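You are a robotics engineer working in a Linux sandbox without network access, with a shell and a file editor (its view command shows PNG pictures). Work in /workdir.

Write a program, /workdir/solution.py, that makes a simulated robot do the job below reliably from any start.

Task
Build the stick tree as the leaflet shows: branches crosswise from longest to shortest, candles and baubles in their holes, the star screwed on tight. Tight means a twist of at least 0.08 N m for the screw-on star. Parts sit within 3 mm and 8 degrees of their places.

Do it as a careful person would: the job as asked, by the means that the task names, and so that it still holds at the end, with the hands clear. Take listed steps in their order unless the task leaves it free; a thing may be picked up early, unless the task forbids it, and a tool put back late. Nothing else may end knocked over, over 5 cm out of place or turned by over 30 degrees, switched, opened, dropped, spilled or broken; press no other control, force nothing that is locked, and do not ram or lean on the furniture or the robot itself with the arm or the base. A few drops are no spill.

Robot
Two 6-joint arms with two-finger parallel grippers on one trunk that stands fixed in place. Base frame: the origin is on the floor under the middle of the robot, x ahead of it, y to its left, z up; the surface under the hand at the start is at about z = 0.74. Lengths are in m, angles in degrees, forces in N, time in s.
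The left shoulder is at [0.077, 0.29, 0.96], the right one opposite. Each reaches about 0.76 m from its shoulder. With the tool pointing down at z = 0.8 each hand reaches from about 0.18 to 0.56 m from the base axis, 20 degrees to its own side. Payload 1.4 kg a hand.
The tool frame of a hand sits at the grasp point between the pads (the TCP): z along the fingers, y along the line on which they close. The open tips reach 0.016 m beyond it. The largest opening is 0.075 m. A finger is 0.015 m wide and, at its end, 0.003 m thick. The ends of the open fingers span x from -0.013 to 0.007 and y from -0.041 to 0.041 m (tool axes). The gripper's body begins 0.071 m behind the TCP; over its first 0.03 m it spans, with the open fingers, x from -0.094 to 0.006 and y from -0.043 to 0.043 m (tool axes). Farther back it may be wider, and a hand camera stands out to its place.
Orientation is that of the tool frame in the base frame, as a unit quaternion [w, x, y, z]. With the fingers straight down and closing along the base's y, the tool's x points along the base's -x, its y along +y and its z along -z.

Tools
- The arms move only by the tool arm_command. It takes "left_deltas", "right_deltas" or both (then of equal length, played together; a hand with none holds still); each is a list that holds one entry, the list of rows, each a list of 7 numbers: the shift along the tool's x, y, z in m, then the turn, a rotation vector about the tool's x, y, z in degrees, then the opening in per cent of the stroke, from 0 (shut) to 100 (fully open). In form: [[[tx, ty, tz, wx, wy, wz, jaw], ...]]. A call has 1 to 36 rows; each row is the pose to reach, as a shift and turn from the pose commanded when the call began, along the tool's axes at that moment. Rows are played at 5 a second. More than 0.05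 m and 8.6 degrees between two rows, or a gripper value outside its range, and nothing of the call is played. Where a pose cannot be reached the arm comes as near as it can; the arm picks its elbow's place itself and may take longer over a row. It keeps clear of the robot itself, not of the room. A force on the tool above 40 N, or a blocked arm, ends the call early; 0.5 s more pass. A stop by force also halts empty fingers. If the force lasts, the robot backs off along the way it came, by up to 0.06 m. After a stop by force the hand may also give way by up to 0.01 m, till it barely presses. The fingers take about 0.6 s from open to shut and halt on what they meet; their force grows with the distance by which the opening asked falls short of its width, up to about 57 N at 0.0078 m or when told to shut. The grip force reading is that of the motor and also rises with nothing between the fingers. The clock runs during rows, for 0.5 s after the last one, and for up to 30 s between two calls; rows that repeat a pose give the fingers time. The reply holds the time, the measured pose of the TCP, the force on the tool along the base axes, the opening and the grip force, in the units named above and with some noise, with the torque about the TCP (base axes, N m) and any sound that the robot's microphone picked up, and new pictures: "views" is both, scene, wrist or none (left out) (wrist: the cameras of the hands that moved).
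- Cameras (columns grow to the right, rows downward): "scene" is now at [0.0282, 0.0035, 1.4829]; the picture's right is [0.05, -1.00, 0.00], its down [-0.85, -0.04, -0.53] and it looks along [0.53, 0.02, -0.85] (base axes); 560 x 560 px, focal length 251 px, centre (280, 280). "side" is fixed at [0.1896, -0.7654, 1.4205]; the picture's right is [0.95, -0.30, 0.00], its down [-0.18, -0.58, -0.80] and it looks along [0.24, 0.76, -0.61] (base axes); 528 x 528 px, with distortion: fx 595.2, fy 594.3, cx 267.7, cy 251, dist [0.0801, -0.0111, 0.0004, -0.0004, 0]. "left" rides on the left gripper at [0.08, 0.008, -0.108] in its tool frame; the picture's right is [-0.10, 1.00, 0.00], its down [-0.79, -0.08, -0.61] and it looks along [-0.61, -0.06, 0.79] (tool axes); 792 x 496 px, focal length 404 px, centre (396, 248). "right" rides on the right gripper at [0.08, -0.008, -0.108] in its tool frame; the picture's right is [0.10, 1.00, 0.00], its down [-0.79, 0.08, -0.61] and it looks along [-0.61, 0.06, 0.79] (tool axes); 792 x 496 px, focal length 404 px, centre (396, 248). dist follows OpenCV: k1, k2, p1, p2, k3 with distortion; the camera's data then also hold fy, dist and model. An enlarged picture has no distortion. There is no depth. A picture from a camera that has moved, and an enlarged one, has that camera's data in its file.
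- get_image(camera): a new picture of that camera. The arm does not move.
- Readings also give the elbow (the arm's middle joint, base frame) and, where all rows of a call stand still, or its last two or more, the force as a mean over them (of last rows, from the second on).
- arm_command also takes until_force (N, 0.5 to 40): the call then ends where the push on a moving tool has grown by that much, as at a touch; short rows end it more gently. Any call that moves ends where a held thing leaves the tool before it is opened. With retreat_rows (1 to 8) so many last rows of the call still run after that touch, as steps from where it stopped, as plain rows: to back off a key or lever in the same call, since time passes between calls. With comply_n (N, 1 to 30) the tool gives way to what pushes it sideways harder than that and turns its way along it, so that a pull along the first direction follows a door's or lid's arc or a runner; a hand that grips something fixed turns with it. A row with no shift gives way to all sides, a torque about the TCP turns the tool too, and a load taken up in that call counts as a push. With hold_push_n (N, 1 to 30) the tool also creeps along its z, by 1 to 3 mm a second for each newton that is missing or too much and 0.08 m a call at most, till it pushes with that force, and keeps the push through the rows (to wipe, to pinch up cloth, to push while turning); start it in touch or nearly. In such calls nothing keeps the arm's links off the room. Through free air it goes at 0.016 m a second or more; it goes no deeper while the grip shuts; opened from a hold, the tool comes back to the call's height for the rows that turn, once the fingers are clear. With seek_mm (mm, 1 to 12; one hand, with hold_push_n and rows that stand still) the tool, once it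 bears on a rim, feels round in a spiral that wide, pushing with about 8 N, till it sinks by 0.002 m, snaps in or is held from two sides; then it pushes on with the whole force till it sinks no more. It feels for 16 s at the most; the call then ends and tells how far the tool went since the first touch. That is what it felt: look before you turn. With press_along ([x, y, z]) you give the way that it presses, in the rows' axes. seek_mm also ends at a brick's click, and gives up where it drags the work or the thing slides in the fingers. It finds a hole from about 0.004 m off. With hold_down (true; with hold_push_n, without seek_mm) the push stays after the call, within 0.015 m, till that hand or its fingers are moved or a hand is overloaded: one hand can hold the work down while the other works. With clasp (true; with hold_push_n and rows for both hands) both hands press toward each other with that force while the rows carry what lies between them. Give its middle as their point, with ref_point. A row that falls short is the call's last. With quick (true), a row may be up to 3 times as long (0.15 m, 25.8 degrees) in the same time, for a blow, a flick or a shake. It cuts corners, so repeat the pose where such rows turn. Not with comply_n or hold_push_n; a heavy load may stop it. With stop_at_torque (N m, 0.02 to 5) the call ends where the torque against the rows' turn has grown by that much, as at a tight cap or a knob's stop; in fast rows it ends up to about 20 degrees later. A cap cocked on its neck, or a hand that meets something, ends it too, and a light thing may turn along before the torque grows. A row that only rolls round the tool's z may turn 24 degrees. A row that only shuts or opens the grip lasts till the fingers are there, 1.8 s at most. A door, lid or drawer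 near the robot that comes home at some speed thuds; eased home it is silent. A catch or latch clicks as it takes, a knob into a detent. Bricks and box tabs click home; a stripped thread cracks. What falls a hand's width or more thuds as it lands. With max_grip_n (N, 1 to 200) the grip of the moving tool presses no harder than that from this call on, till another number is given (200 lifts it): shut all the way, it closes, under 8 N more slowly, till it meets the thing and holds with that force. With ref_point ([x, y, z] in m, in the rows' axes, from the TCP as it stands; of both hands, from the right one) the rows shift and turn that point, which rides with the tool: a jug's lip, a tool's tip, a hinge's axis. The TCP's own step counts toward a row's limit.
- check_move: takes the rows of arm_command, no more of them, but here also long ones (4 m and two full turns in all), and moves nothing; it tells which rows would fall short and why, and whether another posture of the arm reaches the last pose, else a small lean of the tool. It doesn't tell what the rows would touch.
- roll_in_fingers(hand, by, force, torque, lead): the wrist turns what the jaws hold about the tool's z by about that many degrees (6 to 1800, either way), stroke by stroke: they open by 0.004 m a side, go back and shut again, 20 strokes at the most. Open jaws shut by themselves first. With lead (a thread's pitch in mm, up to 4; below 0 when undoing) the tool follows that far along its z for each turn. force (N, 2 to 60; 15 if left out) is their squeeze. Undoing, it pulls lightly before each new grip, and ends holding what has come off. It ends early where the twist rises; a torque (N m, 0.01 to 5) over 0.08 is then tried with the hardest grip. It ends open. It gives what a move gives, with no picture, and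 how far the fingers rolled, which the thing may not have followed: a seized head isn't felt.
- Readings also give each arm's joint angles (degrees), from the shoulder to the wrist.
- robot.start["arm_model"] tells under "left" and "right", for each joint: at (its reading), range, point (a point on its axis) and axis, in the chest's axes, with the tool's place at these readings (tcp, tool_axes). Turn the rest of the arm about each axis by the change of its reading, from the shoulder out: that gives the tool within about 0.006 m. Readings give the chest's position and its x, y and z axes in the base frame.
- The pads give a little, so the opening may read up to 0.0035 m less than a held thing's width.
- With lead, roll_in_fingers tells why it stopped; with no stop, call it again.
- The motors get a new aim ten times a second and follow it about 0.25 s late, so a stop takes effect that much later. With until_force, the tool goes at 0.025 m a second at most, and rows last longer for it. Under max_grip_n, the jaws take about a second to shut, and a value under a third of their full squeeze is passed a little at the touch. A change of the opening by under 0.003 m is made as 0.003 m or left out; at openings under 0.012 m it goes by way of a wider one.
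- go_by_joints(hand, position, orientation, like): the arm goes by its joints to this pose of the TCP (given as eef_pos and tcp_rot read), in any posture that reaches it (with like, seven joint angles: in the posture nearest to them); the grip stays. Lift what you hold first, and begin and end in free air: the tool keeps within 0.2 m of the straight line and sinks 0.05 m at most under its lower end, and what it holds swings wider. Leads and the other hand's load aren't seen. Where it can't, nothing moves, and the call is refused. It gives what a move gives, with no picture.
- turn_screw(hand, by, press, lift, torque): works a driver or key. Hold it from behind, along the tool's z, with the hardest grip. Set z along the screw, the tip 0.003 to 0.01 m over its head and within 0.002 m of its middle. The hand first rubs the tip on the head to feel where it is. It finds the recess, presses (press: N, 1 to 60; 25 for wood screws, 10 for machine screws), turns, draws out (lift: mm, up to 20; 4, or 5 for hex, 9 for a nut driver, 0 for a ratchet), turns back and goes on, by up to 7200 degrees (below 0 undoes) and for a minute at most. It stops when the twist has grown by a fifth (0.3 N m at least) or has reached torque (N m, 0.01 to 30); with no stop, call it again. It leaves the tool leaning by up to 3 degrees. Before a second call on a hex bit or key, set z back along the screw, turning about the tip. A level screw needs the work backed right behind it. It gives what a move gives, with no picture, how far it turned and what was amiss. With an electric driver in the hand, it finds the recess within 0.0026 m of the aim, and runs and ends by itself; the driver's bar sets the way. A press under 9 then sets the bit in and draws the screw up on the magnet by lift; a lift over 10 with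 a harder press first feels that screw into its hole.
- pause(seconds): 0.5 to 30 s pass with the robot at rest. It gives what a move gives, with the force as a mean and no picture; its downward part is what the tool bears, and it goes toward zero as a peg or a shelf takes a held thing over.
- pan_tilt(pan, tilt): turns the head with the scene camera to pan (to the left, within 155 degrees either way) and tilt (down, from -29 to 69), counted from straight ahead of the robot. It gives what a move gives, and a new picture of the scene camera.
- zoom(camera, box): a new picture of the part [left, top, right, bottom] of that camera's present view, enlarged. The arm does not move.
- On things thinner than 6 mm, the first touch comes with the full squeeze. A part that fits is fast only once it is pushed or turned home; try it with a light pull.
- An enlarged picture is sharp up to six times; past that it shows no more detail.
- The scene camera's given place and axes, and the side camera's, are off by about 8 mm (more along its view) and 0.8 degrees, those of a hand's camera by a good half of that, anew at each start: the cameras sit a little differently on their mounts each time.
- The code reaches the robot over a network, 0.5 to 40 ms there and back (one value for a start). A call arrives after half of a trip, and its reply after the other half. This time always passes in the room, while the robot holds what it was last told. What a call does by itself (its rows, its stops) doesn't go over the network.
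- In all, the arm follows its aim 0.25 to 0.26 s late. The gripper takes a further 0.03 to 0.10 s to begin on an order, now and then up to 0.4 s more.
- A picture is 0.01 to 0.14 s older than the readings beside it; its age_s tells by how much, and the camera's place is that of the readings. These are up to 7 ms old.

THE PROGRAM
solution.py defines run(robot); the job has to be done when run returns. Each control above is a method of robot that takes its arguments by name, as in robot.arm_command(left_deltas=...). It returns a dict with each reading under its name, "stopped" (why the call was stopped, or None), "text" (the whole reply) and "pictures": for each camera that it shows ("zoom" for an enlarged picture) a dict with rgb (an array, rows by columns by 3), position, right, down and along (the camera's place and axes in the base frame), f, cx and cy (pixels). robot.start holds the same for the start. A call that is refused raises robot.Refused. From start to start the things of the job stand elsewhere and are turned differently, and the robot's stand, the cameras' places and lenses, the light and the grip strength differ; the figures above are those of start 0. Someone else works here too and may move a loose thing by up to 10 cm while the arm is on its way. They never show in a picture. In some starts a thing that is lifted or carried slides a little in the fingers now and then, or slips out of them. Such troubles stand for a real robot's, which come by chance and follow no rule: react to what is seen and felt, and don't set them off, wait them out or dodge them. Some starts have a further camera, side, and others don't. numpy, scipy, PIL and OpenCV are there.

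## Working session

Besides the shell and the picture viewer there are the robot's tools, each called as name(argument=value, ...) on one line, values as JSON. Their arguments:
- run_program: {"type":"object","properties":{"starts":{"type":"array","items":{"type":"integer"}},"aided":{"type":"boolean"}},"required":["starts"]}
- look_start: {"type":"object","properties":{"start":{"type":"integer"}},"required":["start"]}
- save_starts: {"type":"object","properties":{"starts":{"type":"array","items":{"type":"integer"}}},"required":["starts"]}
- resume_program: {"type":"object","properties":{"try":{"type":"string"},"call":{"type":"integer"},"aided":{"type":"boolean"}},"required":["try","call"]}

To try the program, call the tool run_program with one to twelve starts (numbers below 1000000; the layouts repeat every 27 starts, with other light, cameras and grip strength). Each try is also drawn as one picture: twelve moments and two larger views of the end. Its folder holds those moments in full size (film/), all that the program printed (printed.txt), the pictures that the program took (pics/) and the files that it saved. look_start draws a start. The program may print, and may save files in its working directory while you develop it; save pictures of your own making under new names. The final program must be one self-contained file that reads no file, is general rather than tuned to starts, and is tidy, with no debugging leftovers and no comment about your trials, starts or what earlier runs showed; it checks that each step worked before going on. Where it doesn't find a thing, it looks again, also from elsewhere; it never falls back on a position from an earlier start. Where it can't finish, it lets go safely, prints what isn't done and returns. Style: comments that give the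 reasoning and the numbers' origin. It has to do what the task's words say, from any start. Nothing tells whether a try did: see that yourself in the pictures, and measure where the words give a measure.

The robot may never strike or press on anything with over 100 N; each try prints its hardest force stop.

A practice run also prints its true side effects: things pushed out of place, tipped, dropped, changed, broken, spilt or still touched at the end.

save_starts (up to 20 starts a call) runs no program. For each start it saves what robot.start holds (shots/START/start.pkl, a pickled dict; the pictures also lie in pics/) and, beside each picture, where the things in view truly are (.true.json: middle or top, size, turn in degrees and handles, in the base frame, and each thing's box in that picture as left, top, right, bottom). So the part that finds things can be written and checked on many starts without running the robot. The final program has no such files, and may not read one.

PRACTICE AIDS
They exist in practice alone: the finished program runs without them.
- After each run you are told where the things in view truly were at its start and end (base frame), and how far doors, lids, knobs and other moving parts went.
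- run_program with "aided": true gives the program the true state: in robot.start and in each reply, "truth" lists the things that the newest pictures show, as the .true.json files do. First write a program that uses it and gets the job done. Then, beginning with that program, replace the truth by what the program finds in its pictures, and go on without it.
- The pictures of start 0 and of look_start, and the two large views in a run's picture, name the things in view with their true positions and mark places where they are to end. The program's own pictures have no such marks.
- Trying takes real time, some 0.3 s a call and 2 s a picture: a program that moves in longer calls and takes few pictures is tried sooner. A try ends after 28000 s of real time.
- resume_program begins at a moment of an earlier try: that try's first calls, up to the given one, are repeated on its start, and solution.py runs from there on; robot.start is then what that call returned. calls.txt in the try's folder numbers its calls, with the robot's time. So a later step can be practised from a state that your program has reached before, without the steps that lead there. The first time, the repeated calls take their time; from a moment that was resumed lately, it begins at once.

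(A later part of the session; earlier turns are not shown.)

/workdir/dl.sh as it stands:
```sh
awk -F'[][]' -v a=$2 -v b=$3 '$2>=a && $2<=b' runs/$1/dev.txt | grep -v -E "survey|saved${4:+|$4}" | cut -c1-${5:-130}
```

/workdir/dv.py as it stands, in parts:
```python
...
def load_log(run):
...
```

```bash
cd /workdir; export OMP_NUM_THREADS=1; cat > t128.py <<'E'
"""t128.py RUN pattern lo hi [mm]: truth changes (by list index)"""
from dv import *
L=load_log(sys.argv[1]); lo,hi=int(sys.argv[3]),int(sys.argv[4]); tol=float(sys.argv[5])/1000 if len(sys.argv)>5 else .006; seen=[]; n=0
for e in L:
    t=e[3].get('truth') if e[1]!='note' else None
    if not t or not lo<=e[0]<=hi: continue
    now=[x for x in t if sys.argv[2] in x['name']]
    for x in now:
        if not any(np.linalg.norm(np.subtract(x['centre'],p))<tol for p in seen):
            n+=1
            if n<40: print(e[0],e[1][:5],x['centre'],x['yaw'],x['tilt'])
            seen.append(x['centre'])
E
python t128.py 032_start82 rod 120 760 3; sh dl.sh 032_start82 585 715 "settle|held|camera" 150
```

```text
120 zoom [0.45, -0.001, 0.875] -89.0 0
703 arm_c [0.478, 0.014, 0.875] -111.0 1
[587] left bauble 0.94 34 [-0.1  0.4  0.2 10.3  2.8 -6.2] foot [ 1.  -2.1  0.1  0.  -0.1  5.8]
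[587] fetch bauble 15 right cost 8.8 play 0.002 0.002 hold [-8.  0. 31.] [ 0.64  0.   -0.77]
[588] travel left 15 rows, miss [-0.3  1.1 -0.7] [ 0.17  0.02 -0.14 -0.2   0.13 -0.14] None
[589] travel right 25 rows, miss [-0.6 -2.  -0.7] [-0.27  0.07  0.05  0.16  0.04  0.21] None
[590] pick bauble score 0.99 seen 22 moved 0.0079 68.0 up 0.80
[590] TROUBLE the bauble lies otherwise than it seemed
[592] travel right 10 rows, miss [ 1.3 -1.  -1.2] [-0.07  0.22 -0.04 -0.37  0.02  0.2 ] None
[595] fetch bauble 16 right cost 4.0 play 0.008 0.008 hold [-7.  0. 31.] [ 0.64  0.   -0.77]
[596] travel right 11 rows, miss [ 0.2 -0.3 -0. ] [-0.05  0.04  0.08  0.06 -0.   -0.13] None
[597] pick bauble score 1.00 seen 18 moved 0.0008 4.8 up 1.00
[599] pick bauble score 1.00 seen 18 moved 0.0011 2.1 up 1.00
[603] at grip [ 0.7  0.8 -0.5] opening 0.0345 asked 0.035
[604] gripped 0.0168 0.019
[605] lifted 1.00 18 grip off [-0.2  0.   0.8  0.   0.   0. ]
[606] travel right 13 rows, miss [-0.1 -1.8  0.4] [-0.27 -0.18 -0.19  0.12  0.18  0.36] bauble
[607] travel left 23 rows, miss [-0.8 -1.2 -0.3] [-0.12  0.06  0.04 -0.04 -0.16 -0.06] None
[609] carried bauble score 0.91 slid 0.0031 2.6 cost 1.4 play 0.008 hands 2
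[613] line up bauble score 0.94 35 on 0.97 145 [0.3 1.2 0.9] [ 0.4  0.6 -0. ] model [-0. -0. -0.]
[623] line up bauble score 0.87 35 on 0.98 146 [ 1.1 -0.4 -0.3] [ 0.3 -0.7  0.2] model [-0.1 -0.  -0. ]
[626] line up bauble score 0.93 34 on 0.97 147 [ 0.7  0.2 -0. ] [-0.3  0.   0.2] model [ 0. -0.  0.]
[629] tip [-0.6 -0.1  9.1] scores 0.92 0.94 carrier [ 0. 15.] 88.7
[634] left bauble 0.92 32 [ -0.1  -0.3  -0.   -0.6 -15.7   3.4] foot [ 1.1 -0.6  0.1  0.  -0.1 -4.3]
[634] shift bauble right [ 0.562 -0.406  0.741] [ 0.354 -0.07   0.749] 
[635] travel left 20 rows, miss [2.1 1.5 1.5] [ 0.08  0.59  0.92  0.33 -0.   -0.01] None
[636] travel right 12 rows, miss [ 2.  -1.1 -0.7] [-0.12  0.36  0.57 -0.14  0.07 -0.  ] None
[637] pick bauble score 0.86 seen 21 moved 0.0034 6.8 up 0.78
[639] pick bauble score 0.83 seen 24 moved 0.0015 1.7 up 0.77
[644] at grip [ 0.7 -0.2 -1. ] opening 0.0275 asked 0.027
[645] gripped 0.0165 0.019
[646] lifted 0.83 24 grip off [-0.1  0.   3.   0.   0.   0. ]
[647] travel right 21 rows, miss [0.8 0.4 1.9] [ 0.2  -0.31  0.1   0.13 -0.48 -0.01] bauble
[648] travel left 13 rows, miss [ 2.3  0.2 -0.8] [ 0.5   0.42  0.1  -0.31 -0.47 -0.3 ] None
[650] carried bauble score 0.82 slid 0.0078 33.9 cost 1.0 play 0.008 hands 2
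[650] TROUBLE the bauble sits badly in the fingers
[652] travel left 12 rows, miss [-1.3 -0.7  0.5] [-0.07 -0.24 -0.13  0.21  0.05 -0.1 ] None
[653] travel right 13 rows, miss [2.3 1.5 0.9] [ 0.45  0.07  0.33 -0.01  0.14 -0.32] bauble
[657] travel right 6 rows, miss [2.7 0.  0.1] [-0.05  0.51  0.31 -0.31  0.04  0.05] bauble
[658] travel left 34 rows, miss [ 0.2  1.5 -1.1] [ 0.13 -0.15 -0.34  0.07 -0.1  -0.11] None
[662] travel left 30 rows, miss [ 0.4 -0.9  0.1] [-0.21  0.08  0.08  0.12 -0.03  0.11] None
[663] travel right 19 rows, miss [-1.6 -2.9 -3.3] [ 0.01 -0.23 -0.95 -0.13 -0.02  0.26] bauble
[664] travel left 13 rows, miss [0.  0.  1.2] [ 0.05 -0.12 -0.03  0.08 -0.22 -0.47] None
[666] carried bauble score 0.85 slid 0.0039 12.6 cost 5.9 play 0.0006 hands 2
[667] TROUBLE the bauble slipped out of the fingers
[670] travel left 8 rows, miss [-1.3 -0.5 -0.3] [ 0.21 -0.18 -0.25  0.06 -0.25 -0.12] None
[672] travel right 24 rows, miss [ 0.5 -1.3 -1.1] [-0.37  0.09 -0.12 -0.37  0.2   0.18] None
[679] try seat 15
[680] travel left 12 rows, miss [-1.8  2.6 -3.5] [ 0.2  -0.04 -0.52  0.21  0.01 -0.31] None
[681] confirm bauble 0.16 18 [-0.2  0.7  0.3  6.1 20.9 -1.4]
[682] travel left 12 rows, miss [ 0.5 -1.6  0.8] [-0.34 -0.19  0.02  0.05 -0.02  0.46] None
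[683] travel right 22 rows, miss [-1.1  1.5 -3.2] [ 0.31  0.43 -0.   -0.14 -0.34 -0.1 ] None
[684] confirm bauble 0.00 16 [-0.6 -0.7 -0.2 -7.7 10.9 14.8]
[685] travel right 24 rows, miss [ 2.4  1.8 -0.6] [ 0.54  0.45  0.28  0.02  0.11 -0.43] None
[686] travel left 13 rows, miss [-0.  -0.9  1. ] [-0.08 -0.38 -0.6  -1.26 -0.08  1.11] None
[687] confirm bauble 0.15 17 [  0.8   0.5   0.1   2.  -16.7 -13.4]
[688] travel left 13 rows, miss [ 0.8  0.6 -0.6] [-0.02  0.13 -0.01 -0.22  0.07 -0.06] None
[689] travel right 9 rows, miss [0.2 3.8 1.1] [ 0.54 -0.    0.18 -0.17 -0.04 -0.66] None
[690] search right [ 0.48  -0.08   0.759] 36 of 313 []
[691] travel right 13 rows, miss [ 0.3  1.9 -0.9] [ 0.18  0.3   0.37  0.07 -0.15 -0.2 ] None
[692] examine bauble [0.653 0.006 0.743] 0.70 22 up 0.21 True
[693] travel right 18 rows, miss [ 0.1  0.4 -0.8] [ 0.13 -0.23 -0.36 -0.35 -0.05 -0.12] None
[694] travel left 17 rows, miss [-1.1 -2.7 -2. ] [-0.31 -0.4  -1.28 -1.28  0.12  0.37] None
[695] examine bauble [0.638 0.015 0.743] 0.63 24 up 0.19 False
[695] fetch bauble 15 right cost 14.9 play 0.008 0.0006 hold [-12.   0.  21.] [ 1.    0.   -0.09]
[696] travel left 18 rows, miss [-0.3 -1.1  0.3] [-0.05 -0.3  -0.19 -0.01 -0.25 -0.15] None
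[697] travel right 14 rows, miss [1.  0.4 0.1] [ 0.02  0.14  0.3   0.2  -0.05 -0.2 ] None
[698] pick bauble score 0.79 seen 15 moved 0.0011 0.0 up 1.00
[700] pick bauble score 0.92 seen 13 moved 0.0001 0.0 up 1.00
[702] at grip [0.3 0.6 0.9] opening 0.0351 asked 0.035
[703] gripped 0.0 0.019
[704] TROUBLE the fingers missed the bauble
[706] travel right 14 rows, miss [-3.5  1.3 -0. ] [-0.11 -0.58 -0.61  0.21 -0.   -0.  ] None
[709] try seat 16
[710] travel right 13 rows, miss [-3.5 -1.3  1. ] [ 0.02 -0.64 -0.47  0.39  0.06 -0.14] None
[711] confirm bauble 0.89 19 [ -1.6  -2.1   1.5 -15.3  17.6 -18.8]
[712] travel right 13 rows, miss [1.2 0.5 0.3] [0.12 0.07 0.18 0.01 0.21 0.15] None
[713] travel left 21 rows, miss [-0.4 -1.5  1.3] [-0.24 -0.08  0.09 -0.13  0.28  0.18] None
[714] confirm bauble 0.99 12 [ 0.3  0.4 -0.3 11.7 10.8 -5.4]
[714] TROUBLE there is no way to take the bauble
```

```bash
cd /workdir && ls && cat b.sh && cat build.py && wc -l src/*.py
```

```text
__pycache__
b.sh
build.py
dims.py
dl.sh
dv.py
e1.py
e2.py
e3.py
e4.py
e5.py
e6.py
e7.py
ed.py
kin0.py
lay.py
lc.py
lh.py
lk.py
mont.py
mv.py
pics
rp.py
runs
shots
sim.py
sim2.py
sim3.py
solution.py
src
src_bak10
src_bak11
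src_bak12
src_bak13
src_bak7
src_bak8
src_bak9
start0
t1.py
t10.py
t100.py
t101.py
t102.py
t103.py
t104.py
t105.py
t106.py
t107.py
t11.py
t110.py
t111.py
t112.py
t113.py
t114.py
t115.py
t116.py
t117.py
t118.py
t12.py
t120.py
t121.py
t122.py
t123.py
t124.py
t125.py
t126.py
t127.py
t128.py
t13.py
t14.py
t15.py
t16.py
t17.py
t18.py
t19.py
t2.py
t20.py
t21.py
t22.py
t23.py
t24.py
t25.py
t26.py
t27.py
t28.py
t3.py
t30.py
t31.py
t32.py
t33.py
t34.py
t4.py
t40.py
t41.py
t42.py
t43.py
t5.py
t50.py
t51.py
t52.py
t6.py
t60.py
t61.py
t62.py
t63.py
t64.py
t65.py
t66.py
t67.py
t68.py
t7.py
t70.py
t71.py
t72.py
t73.py
t74.py
t75.py
t76.py
t77.py
t8.py
t80.py
t81.py
t82.py
t83.py
t84.py
t85.py
t86.py
t87.py
t9.py
t90.py
t91.py
t92.py
t93.py
t94.py
t95.py
t96.py
t_kin.py
tm.py
tmp
tr.py
tw.py
undef.py
python build.py head kin shapes fit parts body survey eye arm rig plan scout handle job devlog "$@"
import sys
parts=sys.argv[1:]
open('solution.py','w').write('\n\n'.join(open('src/%s.py'%p).read().strip('\n')+'\n' for p in parts))
import py_compile; py_compile.compile('solution.py',doraise=True)
   239 src/arm.py
   173 src/body.py
    59 src/devlog.py
    26 src/eye.py
   262 src/fit.py
   288 src/handle.py
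    14 src/head.py
   457 src/job.py
   167 src/kin.py
   159 src/parts.py
   194 src/plan.py
   293 src/rig.py
   157 src/scout.py
   176 src/shapes.py
   334 src/survey.py
    22 src/x1.py
    38 src/x2.py
    65 src/x3.py
    13 src/x4.py
    25 src/x5.py
     9 src/x6.py
    38 src/x7.py
    29 src/x8.py
    48 src/x9.py
    27 src/x_base.py
    16 src/xa.py
    23 src/xb.py
    18 src/xc.py
    15 src/xd.py
  3384 total
```

```bash
cd /workdir && cat src/xa.py src/xd.py src/devlog.py src/head.py; grep -n "DEV" src/{head,kin,shapes,fit,parts,body,survey,eye,arm,rig,plan,scout,handle,job}.py | wc -l
```

```text
def run(robot, kind=None):
    robot = DEV.log = _Log(robot)
    job = (kind or Job)(robot)
    try:
        try:
            job.wake()
            DEV.save(job, 'awake')
            job.build()
            print('DONE')
        except (Trouble, robot.Refused) as trouble:
            print('FAILED', trouble, 18 - len(job.empty_seats()))
        job.leave()
        DEV.save(job, 'end')
    except Exception:
        import traceback
        DEV.say(traceback.format_exc()); print('CRASH', traceback.format_exc()[-90:])
class Clumsy(Job):
    """dev only: lets one ornament fall, to practise the recovery"""
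    count = None
    def pick(s, thing, reach):
        Job.pick(s, thing, reach)
        if s.count is None:
            s.count = Counter(); r = np.random.default_rng(int(abs(s.robot.start['left_eef_pos'][0] * 1e4) + abs(s.robot.start['right_eef_pos'][1] * 1e6) + s.robot.start['pictures']['scene']['f'] * 10))
            s.what = (('candle', 'candle', 'bauble')[r.integers(3)], int(r.integers(1, 5))); s.aside = r.uniform(-1, 1, 3) * (0.03, 0.03, 0) * (r.random() < 0.7)
        s.count[thing.name] += 1
        if (thing.name, s.count[thing.name]) == s.what:
            DEV.say('INJECT', s.what, s.aside); arm = reach.arm
            s.line(arm, shifted(arm.tool(), s.aside * (thing.name == 'candle') + 0.005 * UP), 0.007)
            s.set_jaw(arm, 0.03, 0.03, 0.03, 0.03, 0, 0, 0, 0)
_run = run
def run(robot): _run(robot, Clumsy)
import pickle as _pk, time as _tm
class _Log:
    """Development only: keeps every call and reply."""
    def __init__(s, robot):
        s._r = robot; s.start = robot.start; s.Refused = robot.Refused; s.n = 0; s.t0 = _tm.time(); s.most = 150 * 60
        s.part = 0; s.f = open('log00.pkl', 'wb'); s._w('start', {}, robot.start)
    def _w(s, name, kw, r, wall=0):
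        r = dict(r); P = {}
        for c, p in (r.get('pictures') or {}).items():
            p = dict(p); p['jpg'] = cv2.imencode('.jpg', p.pop('rgb'), [cv2.IMWRITE_JPEG_QUALITY, 95, cv2.IMWRITE_JPEG_SAMPLING_FACTOR, cv2.IMWRITE_JPEG_SAMPLING_FACTOR_444])[1].tobytes(); P[c] = p
        r['pictures'] = P; r['wall'] = wall; r['cpu'] = _tm.process_time()
        _pk.dump((s.n, name, kw, r), s.f); s.f.flush()
        if s.f.tell() > 30e6: s.f.close(); s.part += 1; s.f = open('log%02d.pkl' % s.part, 'wb')
    def note(s, tag, **kw):
        _pk.dump((s.n, 'note', dict(kw, tag=tag), {}), s.f); s.f.flush()
    def __getattr__(s, name):
        fn = getattr(s._r, name)
        def call(**kw):
            if _tm.time() - s.t0 > s.most: raise TimeoutError('dev limit')
            t = _tm.time(); r = fn(**kw); s.n += 1; s._w(name, kw, r, _tm.time() - t); return r
        return call
np.set_printoptions(precision=4, suppress=True, linewidth=170)
class _Dev:
    log = None; k = 0; out = None
    def say(s, *a):
        if s.out is None: s.out = open('dev.txt', 'w')
        print('[%d]' % (s.log.n if s.log else 0), *a, file=s.out, flush=True)
    def look(s, rig, views, traces):
        rec = []
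        for v in views:
            pts = []
            for t in traces:
                if t.view is v and t.n:
                    uv = v.project(apply(t.thing.T, t.local))[0]; pts.append(np.column_stack([uv, (t.trust > 0.2) & (abs(t.misfit()[0]) < 1.5)]).astype(np.float32))
            rec.append((v.camera.name, np.vstack(pts) if pts else np.zeros((0, 3)), v.camera.T.copy()))
        things = {id(t.thing): t.thing for t in traces if t.n}
        if s.log: s.log.note('look', views=rec, things=[(t.name, t.T.copy(), t.seen, t.score) for t in things.values()])
    def save(s, job, tag):
        def th(t): return None if t is None else (t.name, t.T, t.doubt, {k: v for k, v in t.__dict__.items() if k not in ('shape', 'carrier')})
        A = {h: {k: (th(v) if k == 'held' else v) for k, v in a.__dict__.items()} for h, a in job.arms.items()}
        st = dict(arms=A, frame=job.bench.frame, card=job.bench.room[2].T, foot=th(job.bench.foot), loose=[th(t) for t in job.bench.loose], built=[th(t) for t in job.bench.built], head=th(job.head), lens=job.head_lens, extra=dict(tight=job.tight), seats=[None if x.thing is None else job.bench.built.index(x.thing) for x in job.seats])
        _pk.dump(st, open('state_%s_%d.pkl' % (tag, s.log.n + s.base), 'wb')); s.say('saved', tag, s.log.n + s.base)
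    base = 0
    def load(s, cls, robot, path):
        st = _pk.load(open(path, 'rb')); job = cls.__new__(cls); job.robot = robot; job.rng = np.random.default_rng(2); s.base = int(path.split('_')[-1][:-4])
        def th(x):
            if x is None: return None
            t = Thing(SHAPES.get(x[0]), x[1]); t.__dict__.update(x[3]); t.votes = t.votes if isinstance(t.votes, dict) else {}; return t
        job.arms = {}
        for h, d in st['arms'].items():
            a = Arm.__new__(Arm); a.__dict__.update(d); a.held = th(d['held']); job.arms[h] = a
            if len(a.model) == 30:
                m = MODEL_MEAN * 0; m[:18] = a.model[:18]; m[FRAME] = a.model[18:24]; m[MOUNT] = a.model[24:]; a.model = m; a.doubt = MODEL_DOUBT * 0.003; a.adopt()
        job.bench = Bench(st['frame']); job.bench.room.append(leaflet_card(st.get('card', st['frame'] @ pose(None, (0.2, 0.2, -0.009))))); job.bench.foot = th(st['foot']); job.bench.loose = [th(t) for t in st['loose']]; job.bench.built = [th(t) for t in st['built']]
        job.bench.room[1].T = blend(*(a.base for a in job.arms.values()), 0.5)
        job.head = th(st['head']); job.head_lens = st['lens']; job.seats = leaflet(); job.safe = {}; job.tight = st["extra"].get("tight", False)
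        for x, i in zip(job.seats, st.get('seats', range(len(job.bench.built)))): x.thing = None if i is None else job.bench.built[i]
        return job
DEV = _Dev()
import copy
import itertools
import math
from collections import Counter
from contextlib import suppress
from functools import cached_property, lru_cache, partial

import cv2
import numpy as np
from scipy import ndimage
from scipy.spatial import ConvexHull
from scipy.spatial.distance import cdist
from scipy.spatial.transform import Rotation

35
```

```bash
cd /workdir && cat src/job.py
```

```text
# ---------------------------------------------------------------- the job

SWING = 90  # the hand turns the star this far at a time; its tips and its faces take turns between the pads


class Seat:
    """A part's place in the tree: `local` in the frame of the part that carries it, reached from `depth` above."""

    def __init__(self, name, local, depth, on=None):
        self.name, self.local, self.depth, self.on, self.thing = name, local, depth, on, None

    def upright(self, foot):
        """Its pose in a tree with no play in its holes."""
        return (self.on.upright(foot) if self.on else foot.T) @ self.local

    def pose(self, foot):
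        """Its pose on the part that carries it. Pictures hardly tell how the rod leans once the branches hide it."""
        return self.on.thing.T @ self.local if self.on and self.on.on and self.on.thing else self.upright(foot)


def leaflet():
    """The seats in the leaflet's order. Of the ornaments those at the back come first, while there is most room."""
    rod = Seat("rod", pose(None, (0, 0, SOCKET_TOP - SOCKET_DEPTH)), SOCKET_DEPTH)
    branches = []
    for level in range(len(BRANCH_LENGTHS)):
        under = SOCKET_DEPTH + level * BRANCH_HEIGHT
        branches.append(Seat(f"branch {level + 1}", pose(rot_z(0 if level % 2 else 90), (0, 0, under + BRANCH_HEIGHT / 2)),
                             ROD_LENGTH - under, rod))
    ornaments = [Seat(ORNAMENT_ON[level], pose(None, (end * (BRANCH_LENGTHS[level] / 2 - HOLE_FROM_END), 0,
                                                      BRANCH_HEIGHT / 2 - STEM_LENGTH)), STEM_LENGTH, branches[level])
                 for level in (1, 0, 5, 4) for end in (1, -1)]
    star = Seat("star", pose(None, (0, 0, BRANCH_HEIGHT / 2 + STAR_SEAT)), branches[-1].depth - BRANCH_HEIGHT - STAR_SEAT, branches[-1])
    return [rod, *branches, *ornaments, star]


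def facing(T, like):
    """The turn of T by a multiple of 90 degrees about its z that comes nearest to the pose `like`."""
    return pose(rot_z(90 * round(heading(T[:3, :3].T @ like[:3, 0]) / 90)))


def eased(start, end):
    """Angles from start to end, 6 degrees apart on the average, that set off and stop gently."""
    n = 1 + int(abs(end - start) / 6) + 2 * (abs(end - start) > 15)
    return start + (end - start) * (1 - np.cos(np.linspace(0, np.pi, n + 1)[1:])) / 2


class Job(Handler):

    def __init__(self, robot):
        super().__init__(robot)
        self.seats, self.tight = leaflet(), False
        self.safe = {}  # the poses at which parts were found to stay within reach

    def empty_seats(self, name=None):
        return [seat for seat in self.seats if seat.thing is None and name in (None, seat.name)]

    def touched(self):
        """What pictures tell of the half hidden parts is kept within the play of their holes. The socket keeps
        the rod square, and ornaments go with their branches."""
        super().touched()
        for seat in self.seats[:-1]:
            if seat.thing and seat.name in ORNAMENTS:
                seat.thing.T = seat.pose(self.bench.foot)
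            elif seat.thing:
                T = seat.upright(self.bench.foot)
                aside = 0.001 + 0.02 * max(0, T[2, 3] - BOARD_TOP - SOCKET_TOP)
                most = np.array([aside, aside, 0.0005, *np.radians((1.5, 1.5, 10 if seat.on else 0))])
                seat.thing.T = displaced(T, np.clip(difference(seat.thing.T, T), -most, most))

    def spot_of(self, seat, solids):
        T = seat.pose(self.bench.foot)
        if seat.name in ORNAMENTS:
            return hole_spot(seat.name, T, solids)
        if seat.name == "star":
            return Spot(seat.name, [shifted(T, (seat.depth - SLEEVE_SLIDE - 0.001) * UP)], 0.016, solids, True, SWING)
        return Spot(seat.name, [T], seat.depth + 0.012, solids, True)

    # ---- getting hold of the next part

    def outlook(self, thing):
        """The loose parts that will be gone when a part's turn comes, and the parts of the tree that will have come."""
        empty = self.empty_seats()
        before = empty[:[seat.name for seat in empty].index(thing.name)]
        names = [seat.name for seat in before] + [thing.name]
        return ([t for t in self.bench.loose if t.name in names],
                [part(seat.name, seat.upright(self.bench.foot)) for seat in before])

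    def make_room(self):
        """Move the parts away that the growing tree would put out of reach, while they can still be taken,
        and branches that it would roof over."""
        arms = self.arms.values()
        for thing in list(self.bench.loose):
            if thing in self.safe and gap(thing.T, self.safe[thing])[0] < 0.006 or thing not in self.bench.loose:
                continue
            gone, come = self.outlook(thing)
            later = best_move(arms, self.where_it_lies(thing, gone, come))
            roofed = thing.name.startswith("branch") and Solids([self.bench.crown()]).gap(moved_beads(thing.T, thing.shape.beads)) < 0.005
            if come and (roofed or later is None or later[0] > 4.5 and best_move(arms, self.where_it_lies(thing), limit=later[0] - 2)):
                goals = [self.spot_of(seat, self.solids(gone, come)) for seat in self.empty_seats(thing.name)[-2:]]
                plan = self.plan_shift(thing, goals, gone, come)
                DEV.say('endangered', thing.name, thing.p.round(3), bool(plan))
                if plan:
                    self.shift(*plan)
                elif len(self.bench.built) < 5:  # the parts that leave the table first may open a way
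                    continue
            self.safe[thing] = thing.T

    def plan_move(self, things, seats):
        """The thing that is easiest to bring to the first seat that any of them can be brought to: that thing,
        a Reach at it and the seat; or None."""
        spots = [self.where_it_lies(thing) for thing in things]
        for seat in seats if things else ():
            goal = self.spot_of(seat, self.solids([t for t in things if t in self.bench.loose]))
            moves = [(move, t) for t, spot in zip(things, spots) if (move := best_move(self.arms.values(), goal, spot))]
            if moves:
                (cost, place, take), thing = min(moves, key=lambda m: m[0][0])
                DEV.say('fetch', seat.name, self.seats.index(seat), take.arm.hand, 'cost %.1f' % cost, 'play', take.play, place.play, 'hold', (take.hold.T[:3, 3] * 1000).round(), take.hold.T[:3, 2].round(2))
                return thing, take, seat

    def fetch(self, seats):
        """Pick up a part in a hold that serves at one of the seats, and return the arm and that seat.

        Ornaments that lie go first, as few seats suit them. The hole at the back may call for a level hand,
        which can take an ornament only out of another hole of the tree. Else the part is laid down afresh."""
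        name = seats[0].name
        for _ in range(6):
            loose = [t for t in self.bench.loose if t.name == name]
            lying = [t for t in loose if lies(t)]
            lenders = {seat.thing: seat for seat in self.seats[self.seats.index(seats[0]):] if seat.name == name and seat.thing}
            goals = [self.spot_of(seat, self.solids(loose)) for seat in seats]
            move = self.plan_move(lying, seats)
            shift = None if move else first(self.plan_shift(t, goals) for t in lying)
            if not shift:
                move = move or self.plan_move(loose, seats[:1]) or self.plan_move(list(lenders), seats[:1]) or self.plan_move(loose, seats[1:])
            if move:
                thing, take, seat = move
                if thing in lenders:
                    self.vacate(lenders[thing])
                    self.bench.loose.append(thing)
                self.pick(thing, take)
                return take.arm, seat
            racks = [hole_spot(name, T, self.solids(lying)) for _, T in self.bench.rack_holes() if lying]
            self.shift(*(shift or first(self.plan_shift(t, goals) for t in loose if t not in lying)
                         or first(self.plan_shift(t, racks, anyhow=True) for t in loose) or self.plan_clearing(loose)))
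        raise Trouble(f"the {name} stays out of reach")

    def plan_clearing(self, things):
        """A part that is in the way of taking one of the things, and how to shift it."""
        for thing, other in itertools.product(things, self.bench.loose):
            near = other is not thing and Solids([other]).gap(moved_beads(thing.T, thing.shape.beads)) < 0.1
            if near and best_move(self.arms.values(), self.where_it_lies(thing, [other])):
                if shift := self.plan_shift(other, [], anyhow=True):
                    return shift
        raise Trouble(f"there is no way to take the {things[0].name}")

    # ---- setting it into the tree

    def thread_on(self, arm, seat):
        """Lower the rod into its socket, or a branch over the rod. Returns the Reach and the eyes."""
        foot, rod = self.bench.foot, self.seats[0]
        mouth = seat.upright(foot)[:3, 3] + (seat.depth - (BRANCH_HEIGHT / 2 if seat.on else 0)) * UP
        reach, eyes = self.carry(arm, self.spot_of(seat, self.solids()), mouth + np.outer((-0.02 if seat.on else 0.002, 0.01, 0.035), UP))
        turn = facing(seat.upright(foot), reach.T)
        entered = seat.depth - (ROD_LENGTH - ROD_SHAFT)

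        def over(height):
            """A branch meets the rod where that leans to, and draws it upright on the way down."""
            lean = apply(rod.thing.T, ROD_NECK * UP) - apply(rod.upright(foot), ROD_NECK * UP) if seat.on else 0
            share = np.clip(1 - (entered - height) / min(entered, 0.036), 0, 1)
            return shifted(seat.upright(foot), share * lean * np.array([1, 1, 0]) + height * UP) @ turn

        steps = [seat.depth - 0.007, seat.depth - 0.019]
        steps += list(np.linspace(steps[-1], -0.002, 2 + int(steps[-1] / 0.045))[1:])
        for attempt in range(4):
            self.line_up(reach, lambda: over(seat.depth + 0.006), (0.0012, 0.0012, 0.003, 1.7), eyes, rod.thing or foot)
            for height in steps:
                goal = over(height) @ inv(arm.grip)
                self.line(arm, goal, 0.005 if height > entered - 0.01 else 0.008, free=False)
                DEV.say('lowered to %.3f' % height, (difference(arm.tool(), goal) * 1000).round(1))
                if arm.tool()[2, 3] - goal[2, 3] > 0.0045 - min(height, 0):
                    break
            else:
                return reach, eyes
            DEV.say('JAM')
            self.line(arm, over(seat.depth + 0.012) @ inv(arm.grip), 0.008, free=False)
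            self.touched()
        raise Trouble(f"the {seat.name} jams")

    def fill(self, arm, seat):
        """Bring what a hand holds into a seat, and see that it sits there."""
        thing = arm.held
        if seat.name in ORNAMENTS or seat.name == "star":
            reach, eyes = self.stick_in(arm, self.spot_of(seat, self.solids()), seat.on.thing, seat.local, seat.depth)
        else:
            reach, eyes = self.thread_on(arm, seat)
        T = seat.pose(self.bench.foot)
        if seat.name == "star":  # a quarter turn starts the thread before the fingers leave it
            tool = arm.tool()
            self.glide(arm, [arm.solve(turned(tool, np.radians(a) * UP, T[:3, 3])) for a in eased(0, -SWING)], free=False)
            T = arm.tool() @ arm.grip
        self.take_in(seat, thing, T)
        self.let_go(reach)
        self.look(*eyes)
        DEV.say('left', seat.name, '%.2f %d' % (thing.score, thing.seen), (difference(thing.T, seat.pose(self.bench.foot)) * 1000).round(1), 'foot', (difference(self.bench.foot.T, self.bench.frame) * 1000).round(1))
        if not (self.sits(seat) or self.confirm(seat)):
            self.vacate(seat)
            raise Trouble(f"the {seat.name} does not sit in its place")

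    def take_in(self, seat, thing, T):
        seat.thing, thing.T = thing, T
        self.bench.built.append(thing)
        self.touched()

    def vacate(self, seat):
        self.bench.built.remove(seat.thing)
        seat.thing = None

    def sits(self, seat):
        """Whether the last look showed a seat's part in its place. The star may still be high on its thread."""
        off = inv(seat.pose(self.bench.foot)) @ seat.thing.T
        high = seat.depth - 0.002 if seat.name == "star" and not self.tight else 0.002
        aside = 0.0025 + (0 if seat.name in ORNAMENTS else 0.02 * (seat.thing.p[2] - BOARD_TOP))  # the rod leans in its socket
        return seat.thing.seen >= 12 and seat.thing.score > 0.6 and np.linalg.norm(off[:2, 3]) < aside and off[2, 3] < high and off[2, 2] > 0.99

    def confirm(self, seat):
        """Whether a seat's part shows in its place from one of three sides."""
        for arm in self.sides_of(seat.thing):
            self.touched()
            self.look([arm])
            DEV.say('confirm', seat.name, '%.2f %d' % (seat.thing.score, seat.thing.seen), (difference(seat.thing.T, seat.pose(self.bench.foot)) * 1000).round(1))
            if self.sits(seat):
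                return True
        return False

    def screw_down(self):
        """Turn the star in strokes till it is tight.

        The last turns go in small steps, and end when the torque has grown by 0.18 N m over that of the free
        strokes. That is twice what is asked; much more would twist the branches out of true. The hand bears down
        with 6 N, so that the loose foot holds up to about 0.28 N m. If the foot is seen to turn, that ends them too."""
        seat, foot = self.seats[-1], self.bench.foot
        star = seat.thing

        def tool(azimuth, lower=0.0):
            """The pads lie at the level pair of tips, and go round the foot's axis, so that they don't drag the tree."""
            R = tool_axes(azimuth, 60)
            return pose(R, (*foot.p[:2], star.p[2] + STAR_TIPS - lower) - R @ (-0.004, 0, 0.006))

        def sweep(arm):
            return [tool(heading(foot.p - arm.shoulder) + a) for a in range(-45, 56, 20)]

        def turn(start, end, push):
            reply = self.glide(arm, [arm.solve(tool(a, 0.001)) for a in eased(start, end)], False, push)
            star.T = pose(rot_z(end - start) @ star.T[:3, :3], star.p)
            torques.append(reply[arm.hand + "_wrist_torque"][2])
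            return end

        def foot_heading():
            watcher = self.other(arm)
            view = View(self.hand_picture(watcher), watcher.camera()) if watcher in hands else self.head_view(corners)
            star_pose = star.T
            if self.bench.find_tree(view.fixed(), self.covers(), 0) < 0.5:
                raise Trouble("the foot is not to be seen")
            star.T = star_pose
            return heading(foot.T[:, 0])

        corners = apply(foot.T, [(0.06 * x, 0.06 * y, 0.022) for x in (-1, 1) for y in (-1, 1)])
        arm = max(self.arms.values(), key=lambda arm: min(arm.room(arm.solve(T)) for T in sweep(arm)) + 5 * (gap(arm.tool(), star.T)[0] < 0.12))
        end, now = heading(foot.p - arm.shoulder) - 45, None
        self.park(self.other(arm))
        heights, torques = [], [0.0]
        while not self.tight:
            start = end + 55 + wrap(heading(star.T[:, 0]) - end - 55, SWING)
            if now is None:
                self.travel(arm, arm.solve(stand_off(tool(start))), FULL_OPENING)
                hands, _ = self.watch(arm, sweep(arm), corners)
                self.line(arm, tool(start), 0.008)
            else:
                self.glide(arm, [arm.solve(tool(a)) for a in eased(now, start)])
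            self.touched()
            star.doubt = ((0.002,) * 3, (2, 2, 6))
            self.look(hands, None if len(hands) > 1 else foot.p)
            heights.append((inv(seat.pose(foot)) @ star.T)[2, 3])
            DEV.say('stroke', len(heights), 'height %.2f' % (heights[-1] * 1000), 'score %.2f foot %.2f %d' % (star.score, foot.score, foot.seen), (difference(foot.T, self.bench.frame)[:2] * 1000).round(1), 'yaw %.1f' % heading(foot.T[:, 0]), 'top', ((seat.on.thing.p - foot.p)[:2] * 1000).round(1), 'tq', torques[-1:])
            # With a pitch of 1 mm, eight strokes bring it 2 mm down.
            if min(star.score, foot.score) < 0.5 or len(heights) > 8 and heights[-9] - heights[-1] < 0.0005:
                raise Trouble("the star does not follow its thread")
            if heights[-1] > 0.0006:  # a stroke is 0.25 mm, a height good to 0.15
                self.set_jaw(arm, 0, 0, 0, max_grip_n=8)
                now = turn(start, end, 0.5)
            else:
                self.set_jaw(arm, 0, 0, 0, max_grip_n=20)
                now, before = start, foot_heading()
                while now > end and not self.tight:
                    now = turn(now, max(end, now - (2 if max(torques[-2:]) > np.median(torques) + 0.06 else 8)), 6)
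                    self.tight = wrap(before - foot_heading()) > 1.5 or torques[-1] > np.median(torques) + 0.18
                    DEV.say('   step', '%.0f' % (now - end), 'tq', torques[-1], 'yaw %.1f' % heading(foot.T[:, 0]), 'op', arm.opening)
                self.glide(arm, [arm.q], False)
            self.set_jaw(arm, *3 * [FULL_OPENING], max_grip_n=200)
        self.line(arm, stand_off(arm.tool()), 0.008)

    def twists(self):
        """Measure with the head by how many degrees each branch stands turned on the foot."""
        for arm in self.arms.values():
            self.park(arm)
        foot, seats = self.bench.foot, self.seats[1:1 + len(BRANCH_LENGTHS)]
        view = self.head_view(np.vstack([apply(t.T, t.shape.corners[0]) for t in [foot] + [seat.thing for seat in seats]])).fixed()
        for seat in 2 * seats[::-1]:  # each hides parts of the others
            if seat is seats[-1]:
                self.bench.find_tree(view, self.covers(), 0)
            doubt = 0.0003 * self.seats.index(seat), (0.5, 0.5, 2.5)  # the rod leans in its socket
            guesses = [part(seat.name, seat.upright(foot) @ pose(rot_z(twist)), doubt) for twist in np.arange(-10.5, 5, 1.5)]
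            seat.thing.T = best_fit([view], guesses, self.bench.things([seat.thing]), 0.003, 2)[0].T
            self.touched()
        return {seat: heading((inv(seat.upright(foot)) @ seat.thing.T)[:, 0]) for seat in seats}

    def plan_push(self, seat, twist, aim):
        """Two Reaches with the shut fingers at the side of a branch's end: 6 mm short of it at its present twist,
        and touching it at the twist `aim`; or None."""
        foot, ornaments = self.bench.foot, [s for s in self.seats if s.on is seat]
        way, lever = np.sign(aim - twist), seat.thing.shape.length / 2 - HOLE_FROM_END
        start, end = (seat.upright(foot) @ pose(rot_z(a)) for a in (twist - way * np.degrees(0.006 / lever), aim))
        spots = (Spot(seat.name, [start], 0, self.solids()),
                 Spot(seat.name, [end], 0, self.solids([s.thing for s in [seat] + ornaments], [part(s.name, end @ s.local) for s in ornaments])))
        found = []
        for arm, pitch, aside in itertools.product(self.arms.values(), (55, 70), range(-90, 91, 30)):
            corner = -0.008, -0.003 * np.sign(aside), 0.016  # that of the fingertips which leads
            hold = Hold(tool_axes(90 * way + aside, pitch), (lever, -way * BRANCH_WIDTH / 2, 0), corner, 0, 0)
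            before, after = (spot.cheapest(arm, hold) for spot in spots)
            if before and after and gap(before.T, after.T)[1] < 90:
                found.append((before.cost + after.cost + abs(aside) / 60, (before, after)))
        return min(found, key=lambda f: f[0])[1] if found else None

    def push(self, before, after):
        """Push a part of the tree from one Reach to the other."""
        arm, foot = before.arm, self.bench.foot
        start, end = (inv(foot.T) @ reach.T @ reach.hold.T for reach in (before, after))
        DEV.say('push', arm.hand, before.cost, after.cost, (foot.T @ end)[:3, 2:].T.round(3).tolist())
        self.travel(arm, arm.solve(stand_off(foot.T @ start)), 0)
        self.look([arm])
        self.line(arm, foot.T @ start, 0.007)
        miss = self.settle(arm, foot.T @ start, PADS, (0.002,) * 3, 4, way_out(foot.T @ start))
        if np.linalg.norm(miss) < 0.005:
            self.line(arm, foot.T @ end, 0.002, free=False)
            DEV.say('pushed', (miss * 1000).round(1), (difference(arm.tool(), foot.T @ end) * 1000).round(1))
            self.line(arm, foot.T @ start, 0.004, free=False)
        self.line(arm, stand_off(arm.tool()), 0.008)

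    def straighten(self, tries):
        """Tightening drags the branches round by the play of the square holes, some 6 degrees. Where ornaments are
        over 1.7 mm out of line, their branch is pushed back, the lowest first, as it takes the upper ones part way along."""
        twists = self.twists()
        DEV.say('twists', np.round(list(twists.values()), 1))
        for seat in (self.seats[1 + level] for level in ORNAMENT_ON):
            beyond = 0.0
            for _ in range(tries):
                way, stray = -np.sign(twists[seat]), abs(np.radians(twists[seat])) * (seat.thing.shape.length / 2 - HOLE_FROM_END)
                reaches = stray > 0.0017 and self.plan_push(seat, twists[seat], way * beyond)
                if not reaches:
                    break
                self.push(*reaches)
                twists = self.twists()
                beyond = np.clip(beyond - 0.7 * way * twists[seat], -0.7, 2)  # the hand gives way a little
                DEV.say('twists', np.round(list(twists.values()), 1), 'foot %.1f' % heading(self.bench.foot.T[:, 0]), seat.name)

    # ---- the whole

    def account_for(self, name):
        """Look for parts of a name that are not known to be anywhere. One may have dropped into its seat, where
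        from afar it seems to lie loose."""
        for seat, thing in itertools.product(self.empty_seats(name), list(self.bench.loose)):
            if thing.name == name and not seat.thing and gap(thing.T, seat.pose(self.bench.foot))[0] < 0.04:
                self.bench.loose.remove(thing)
                self.try_seat(seat)
        for look_further in (self.survey, *[partial(self.try_seat, seat) for seat in self.empty_seats(name)], partial(self.search, name)):
            if name in self.bench.missing(self.wanted()):
                look_further()

    def try_seat(self, seat):
        DEV.say('try seat', self.seats.index(seat))
        T = self.spot_of(seat, self.solids()).poses[0][0] if seat.name == "star" else seat.pose(self.bench.foot)
        self.take_in(seat, part(seat.name, T), T)
        if not self.confirm(seat):
            self.vacate(seat)

    def inspect(self):
        """See that every part of the finished tree shows in its place. The rod is hidden by then."""
        unseen = self.seats[:0:-1]
        while unseen:
            seat = unseen[0]
            if not self.confirm(seat):
                if seat.name in ORNAMENTS:
                    self.vacate(seat)
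                raise Trouble(f"the {seat.name} does not show in its place")
            unseen = [seat for seat in unseen if not self.sits(seat)]

    def go_on_with(self, arm, seats):
        """Try one of the seats again with a part that is still in the fingers, or else lay it aside."""
        with suppress(Trouble):
            self.measure_held(arm)
        if arm.held:
            seat = first(seat for seat in seats if seat.name == arm.held.name and
                         self.spot_of(seat, self.solids()).cheapest(arm, self.present_hold(arm), MEASURED))
            self.fill(arm, seat) if seat else self.lay_aside(arm)

    def next_step(self, troubles):
        """Do what is due, the more thoroughly the more `troubles` it has had. Returns whether the tree is finished."""
        empty, holder = self.empty_seats(), first(arm for arm in self.arms.values() if arm.held)
        if holder:
            self.go_on_with(holder, self.empty_seats(empty[0].name) if troubles % 3 else [])
        elif empty:
            name = empty[0].name
            self.account_for(name)
            for thing in list(self.bench.loose):
                if undecided(thing) and thing not in self.safe or thing.name == name and troubles > 2:
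                    self.examine(thing)
            if not any(t.name == name for t in self.bench.loose) and self.empty_seats(name):
                raise Trouble(f"the {name} is not to be seen")
            self.make_room()
            if self.empty_seats(name):
                self.fill(*self.fetch(self.empty_seats(name)))
        elif not self.tight:
            self.screw_down()
        else:
            self.straighten(5 if troubles < 2 else 0)
            self.inspect()
            return True
        return False

    def build(self):
        """Go through the steps. After a trouble the hands draw back and the table is looked over again."""
        troubles, upset = Counter(), False
        for _ in range(3 * len(self.seats)):
            stage = len(self.bench.built)
            try:
                if upset:
                    self.draw_back()
                    self.survey()
                if self.next_step(troubles[stage]):
                    return
                DEV.save(self, 'n%d' % len(self.bench.built))
                upset = False
            except (Trouble, self.robot.Refused) as trouble:
                DEV.say('TROUBLE', trouble)
                troubles[stage], upset = troubles[stage] + 1, True
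                if troubles[stage] == 9:
                    raise
        raise Trouble("too much went wrong")

    def leave(self):
        """Let go of everything, and take the hands clear."""
        self.draw_back()
        for _, arm in itertools.product(range(3), self.arms.values()):
            with suppress(Trouble, self.robot.Refused):
                if arm.held:
                    self.lay_aside(arm)
                self.park(arm)
```

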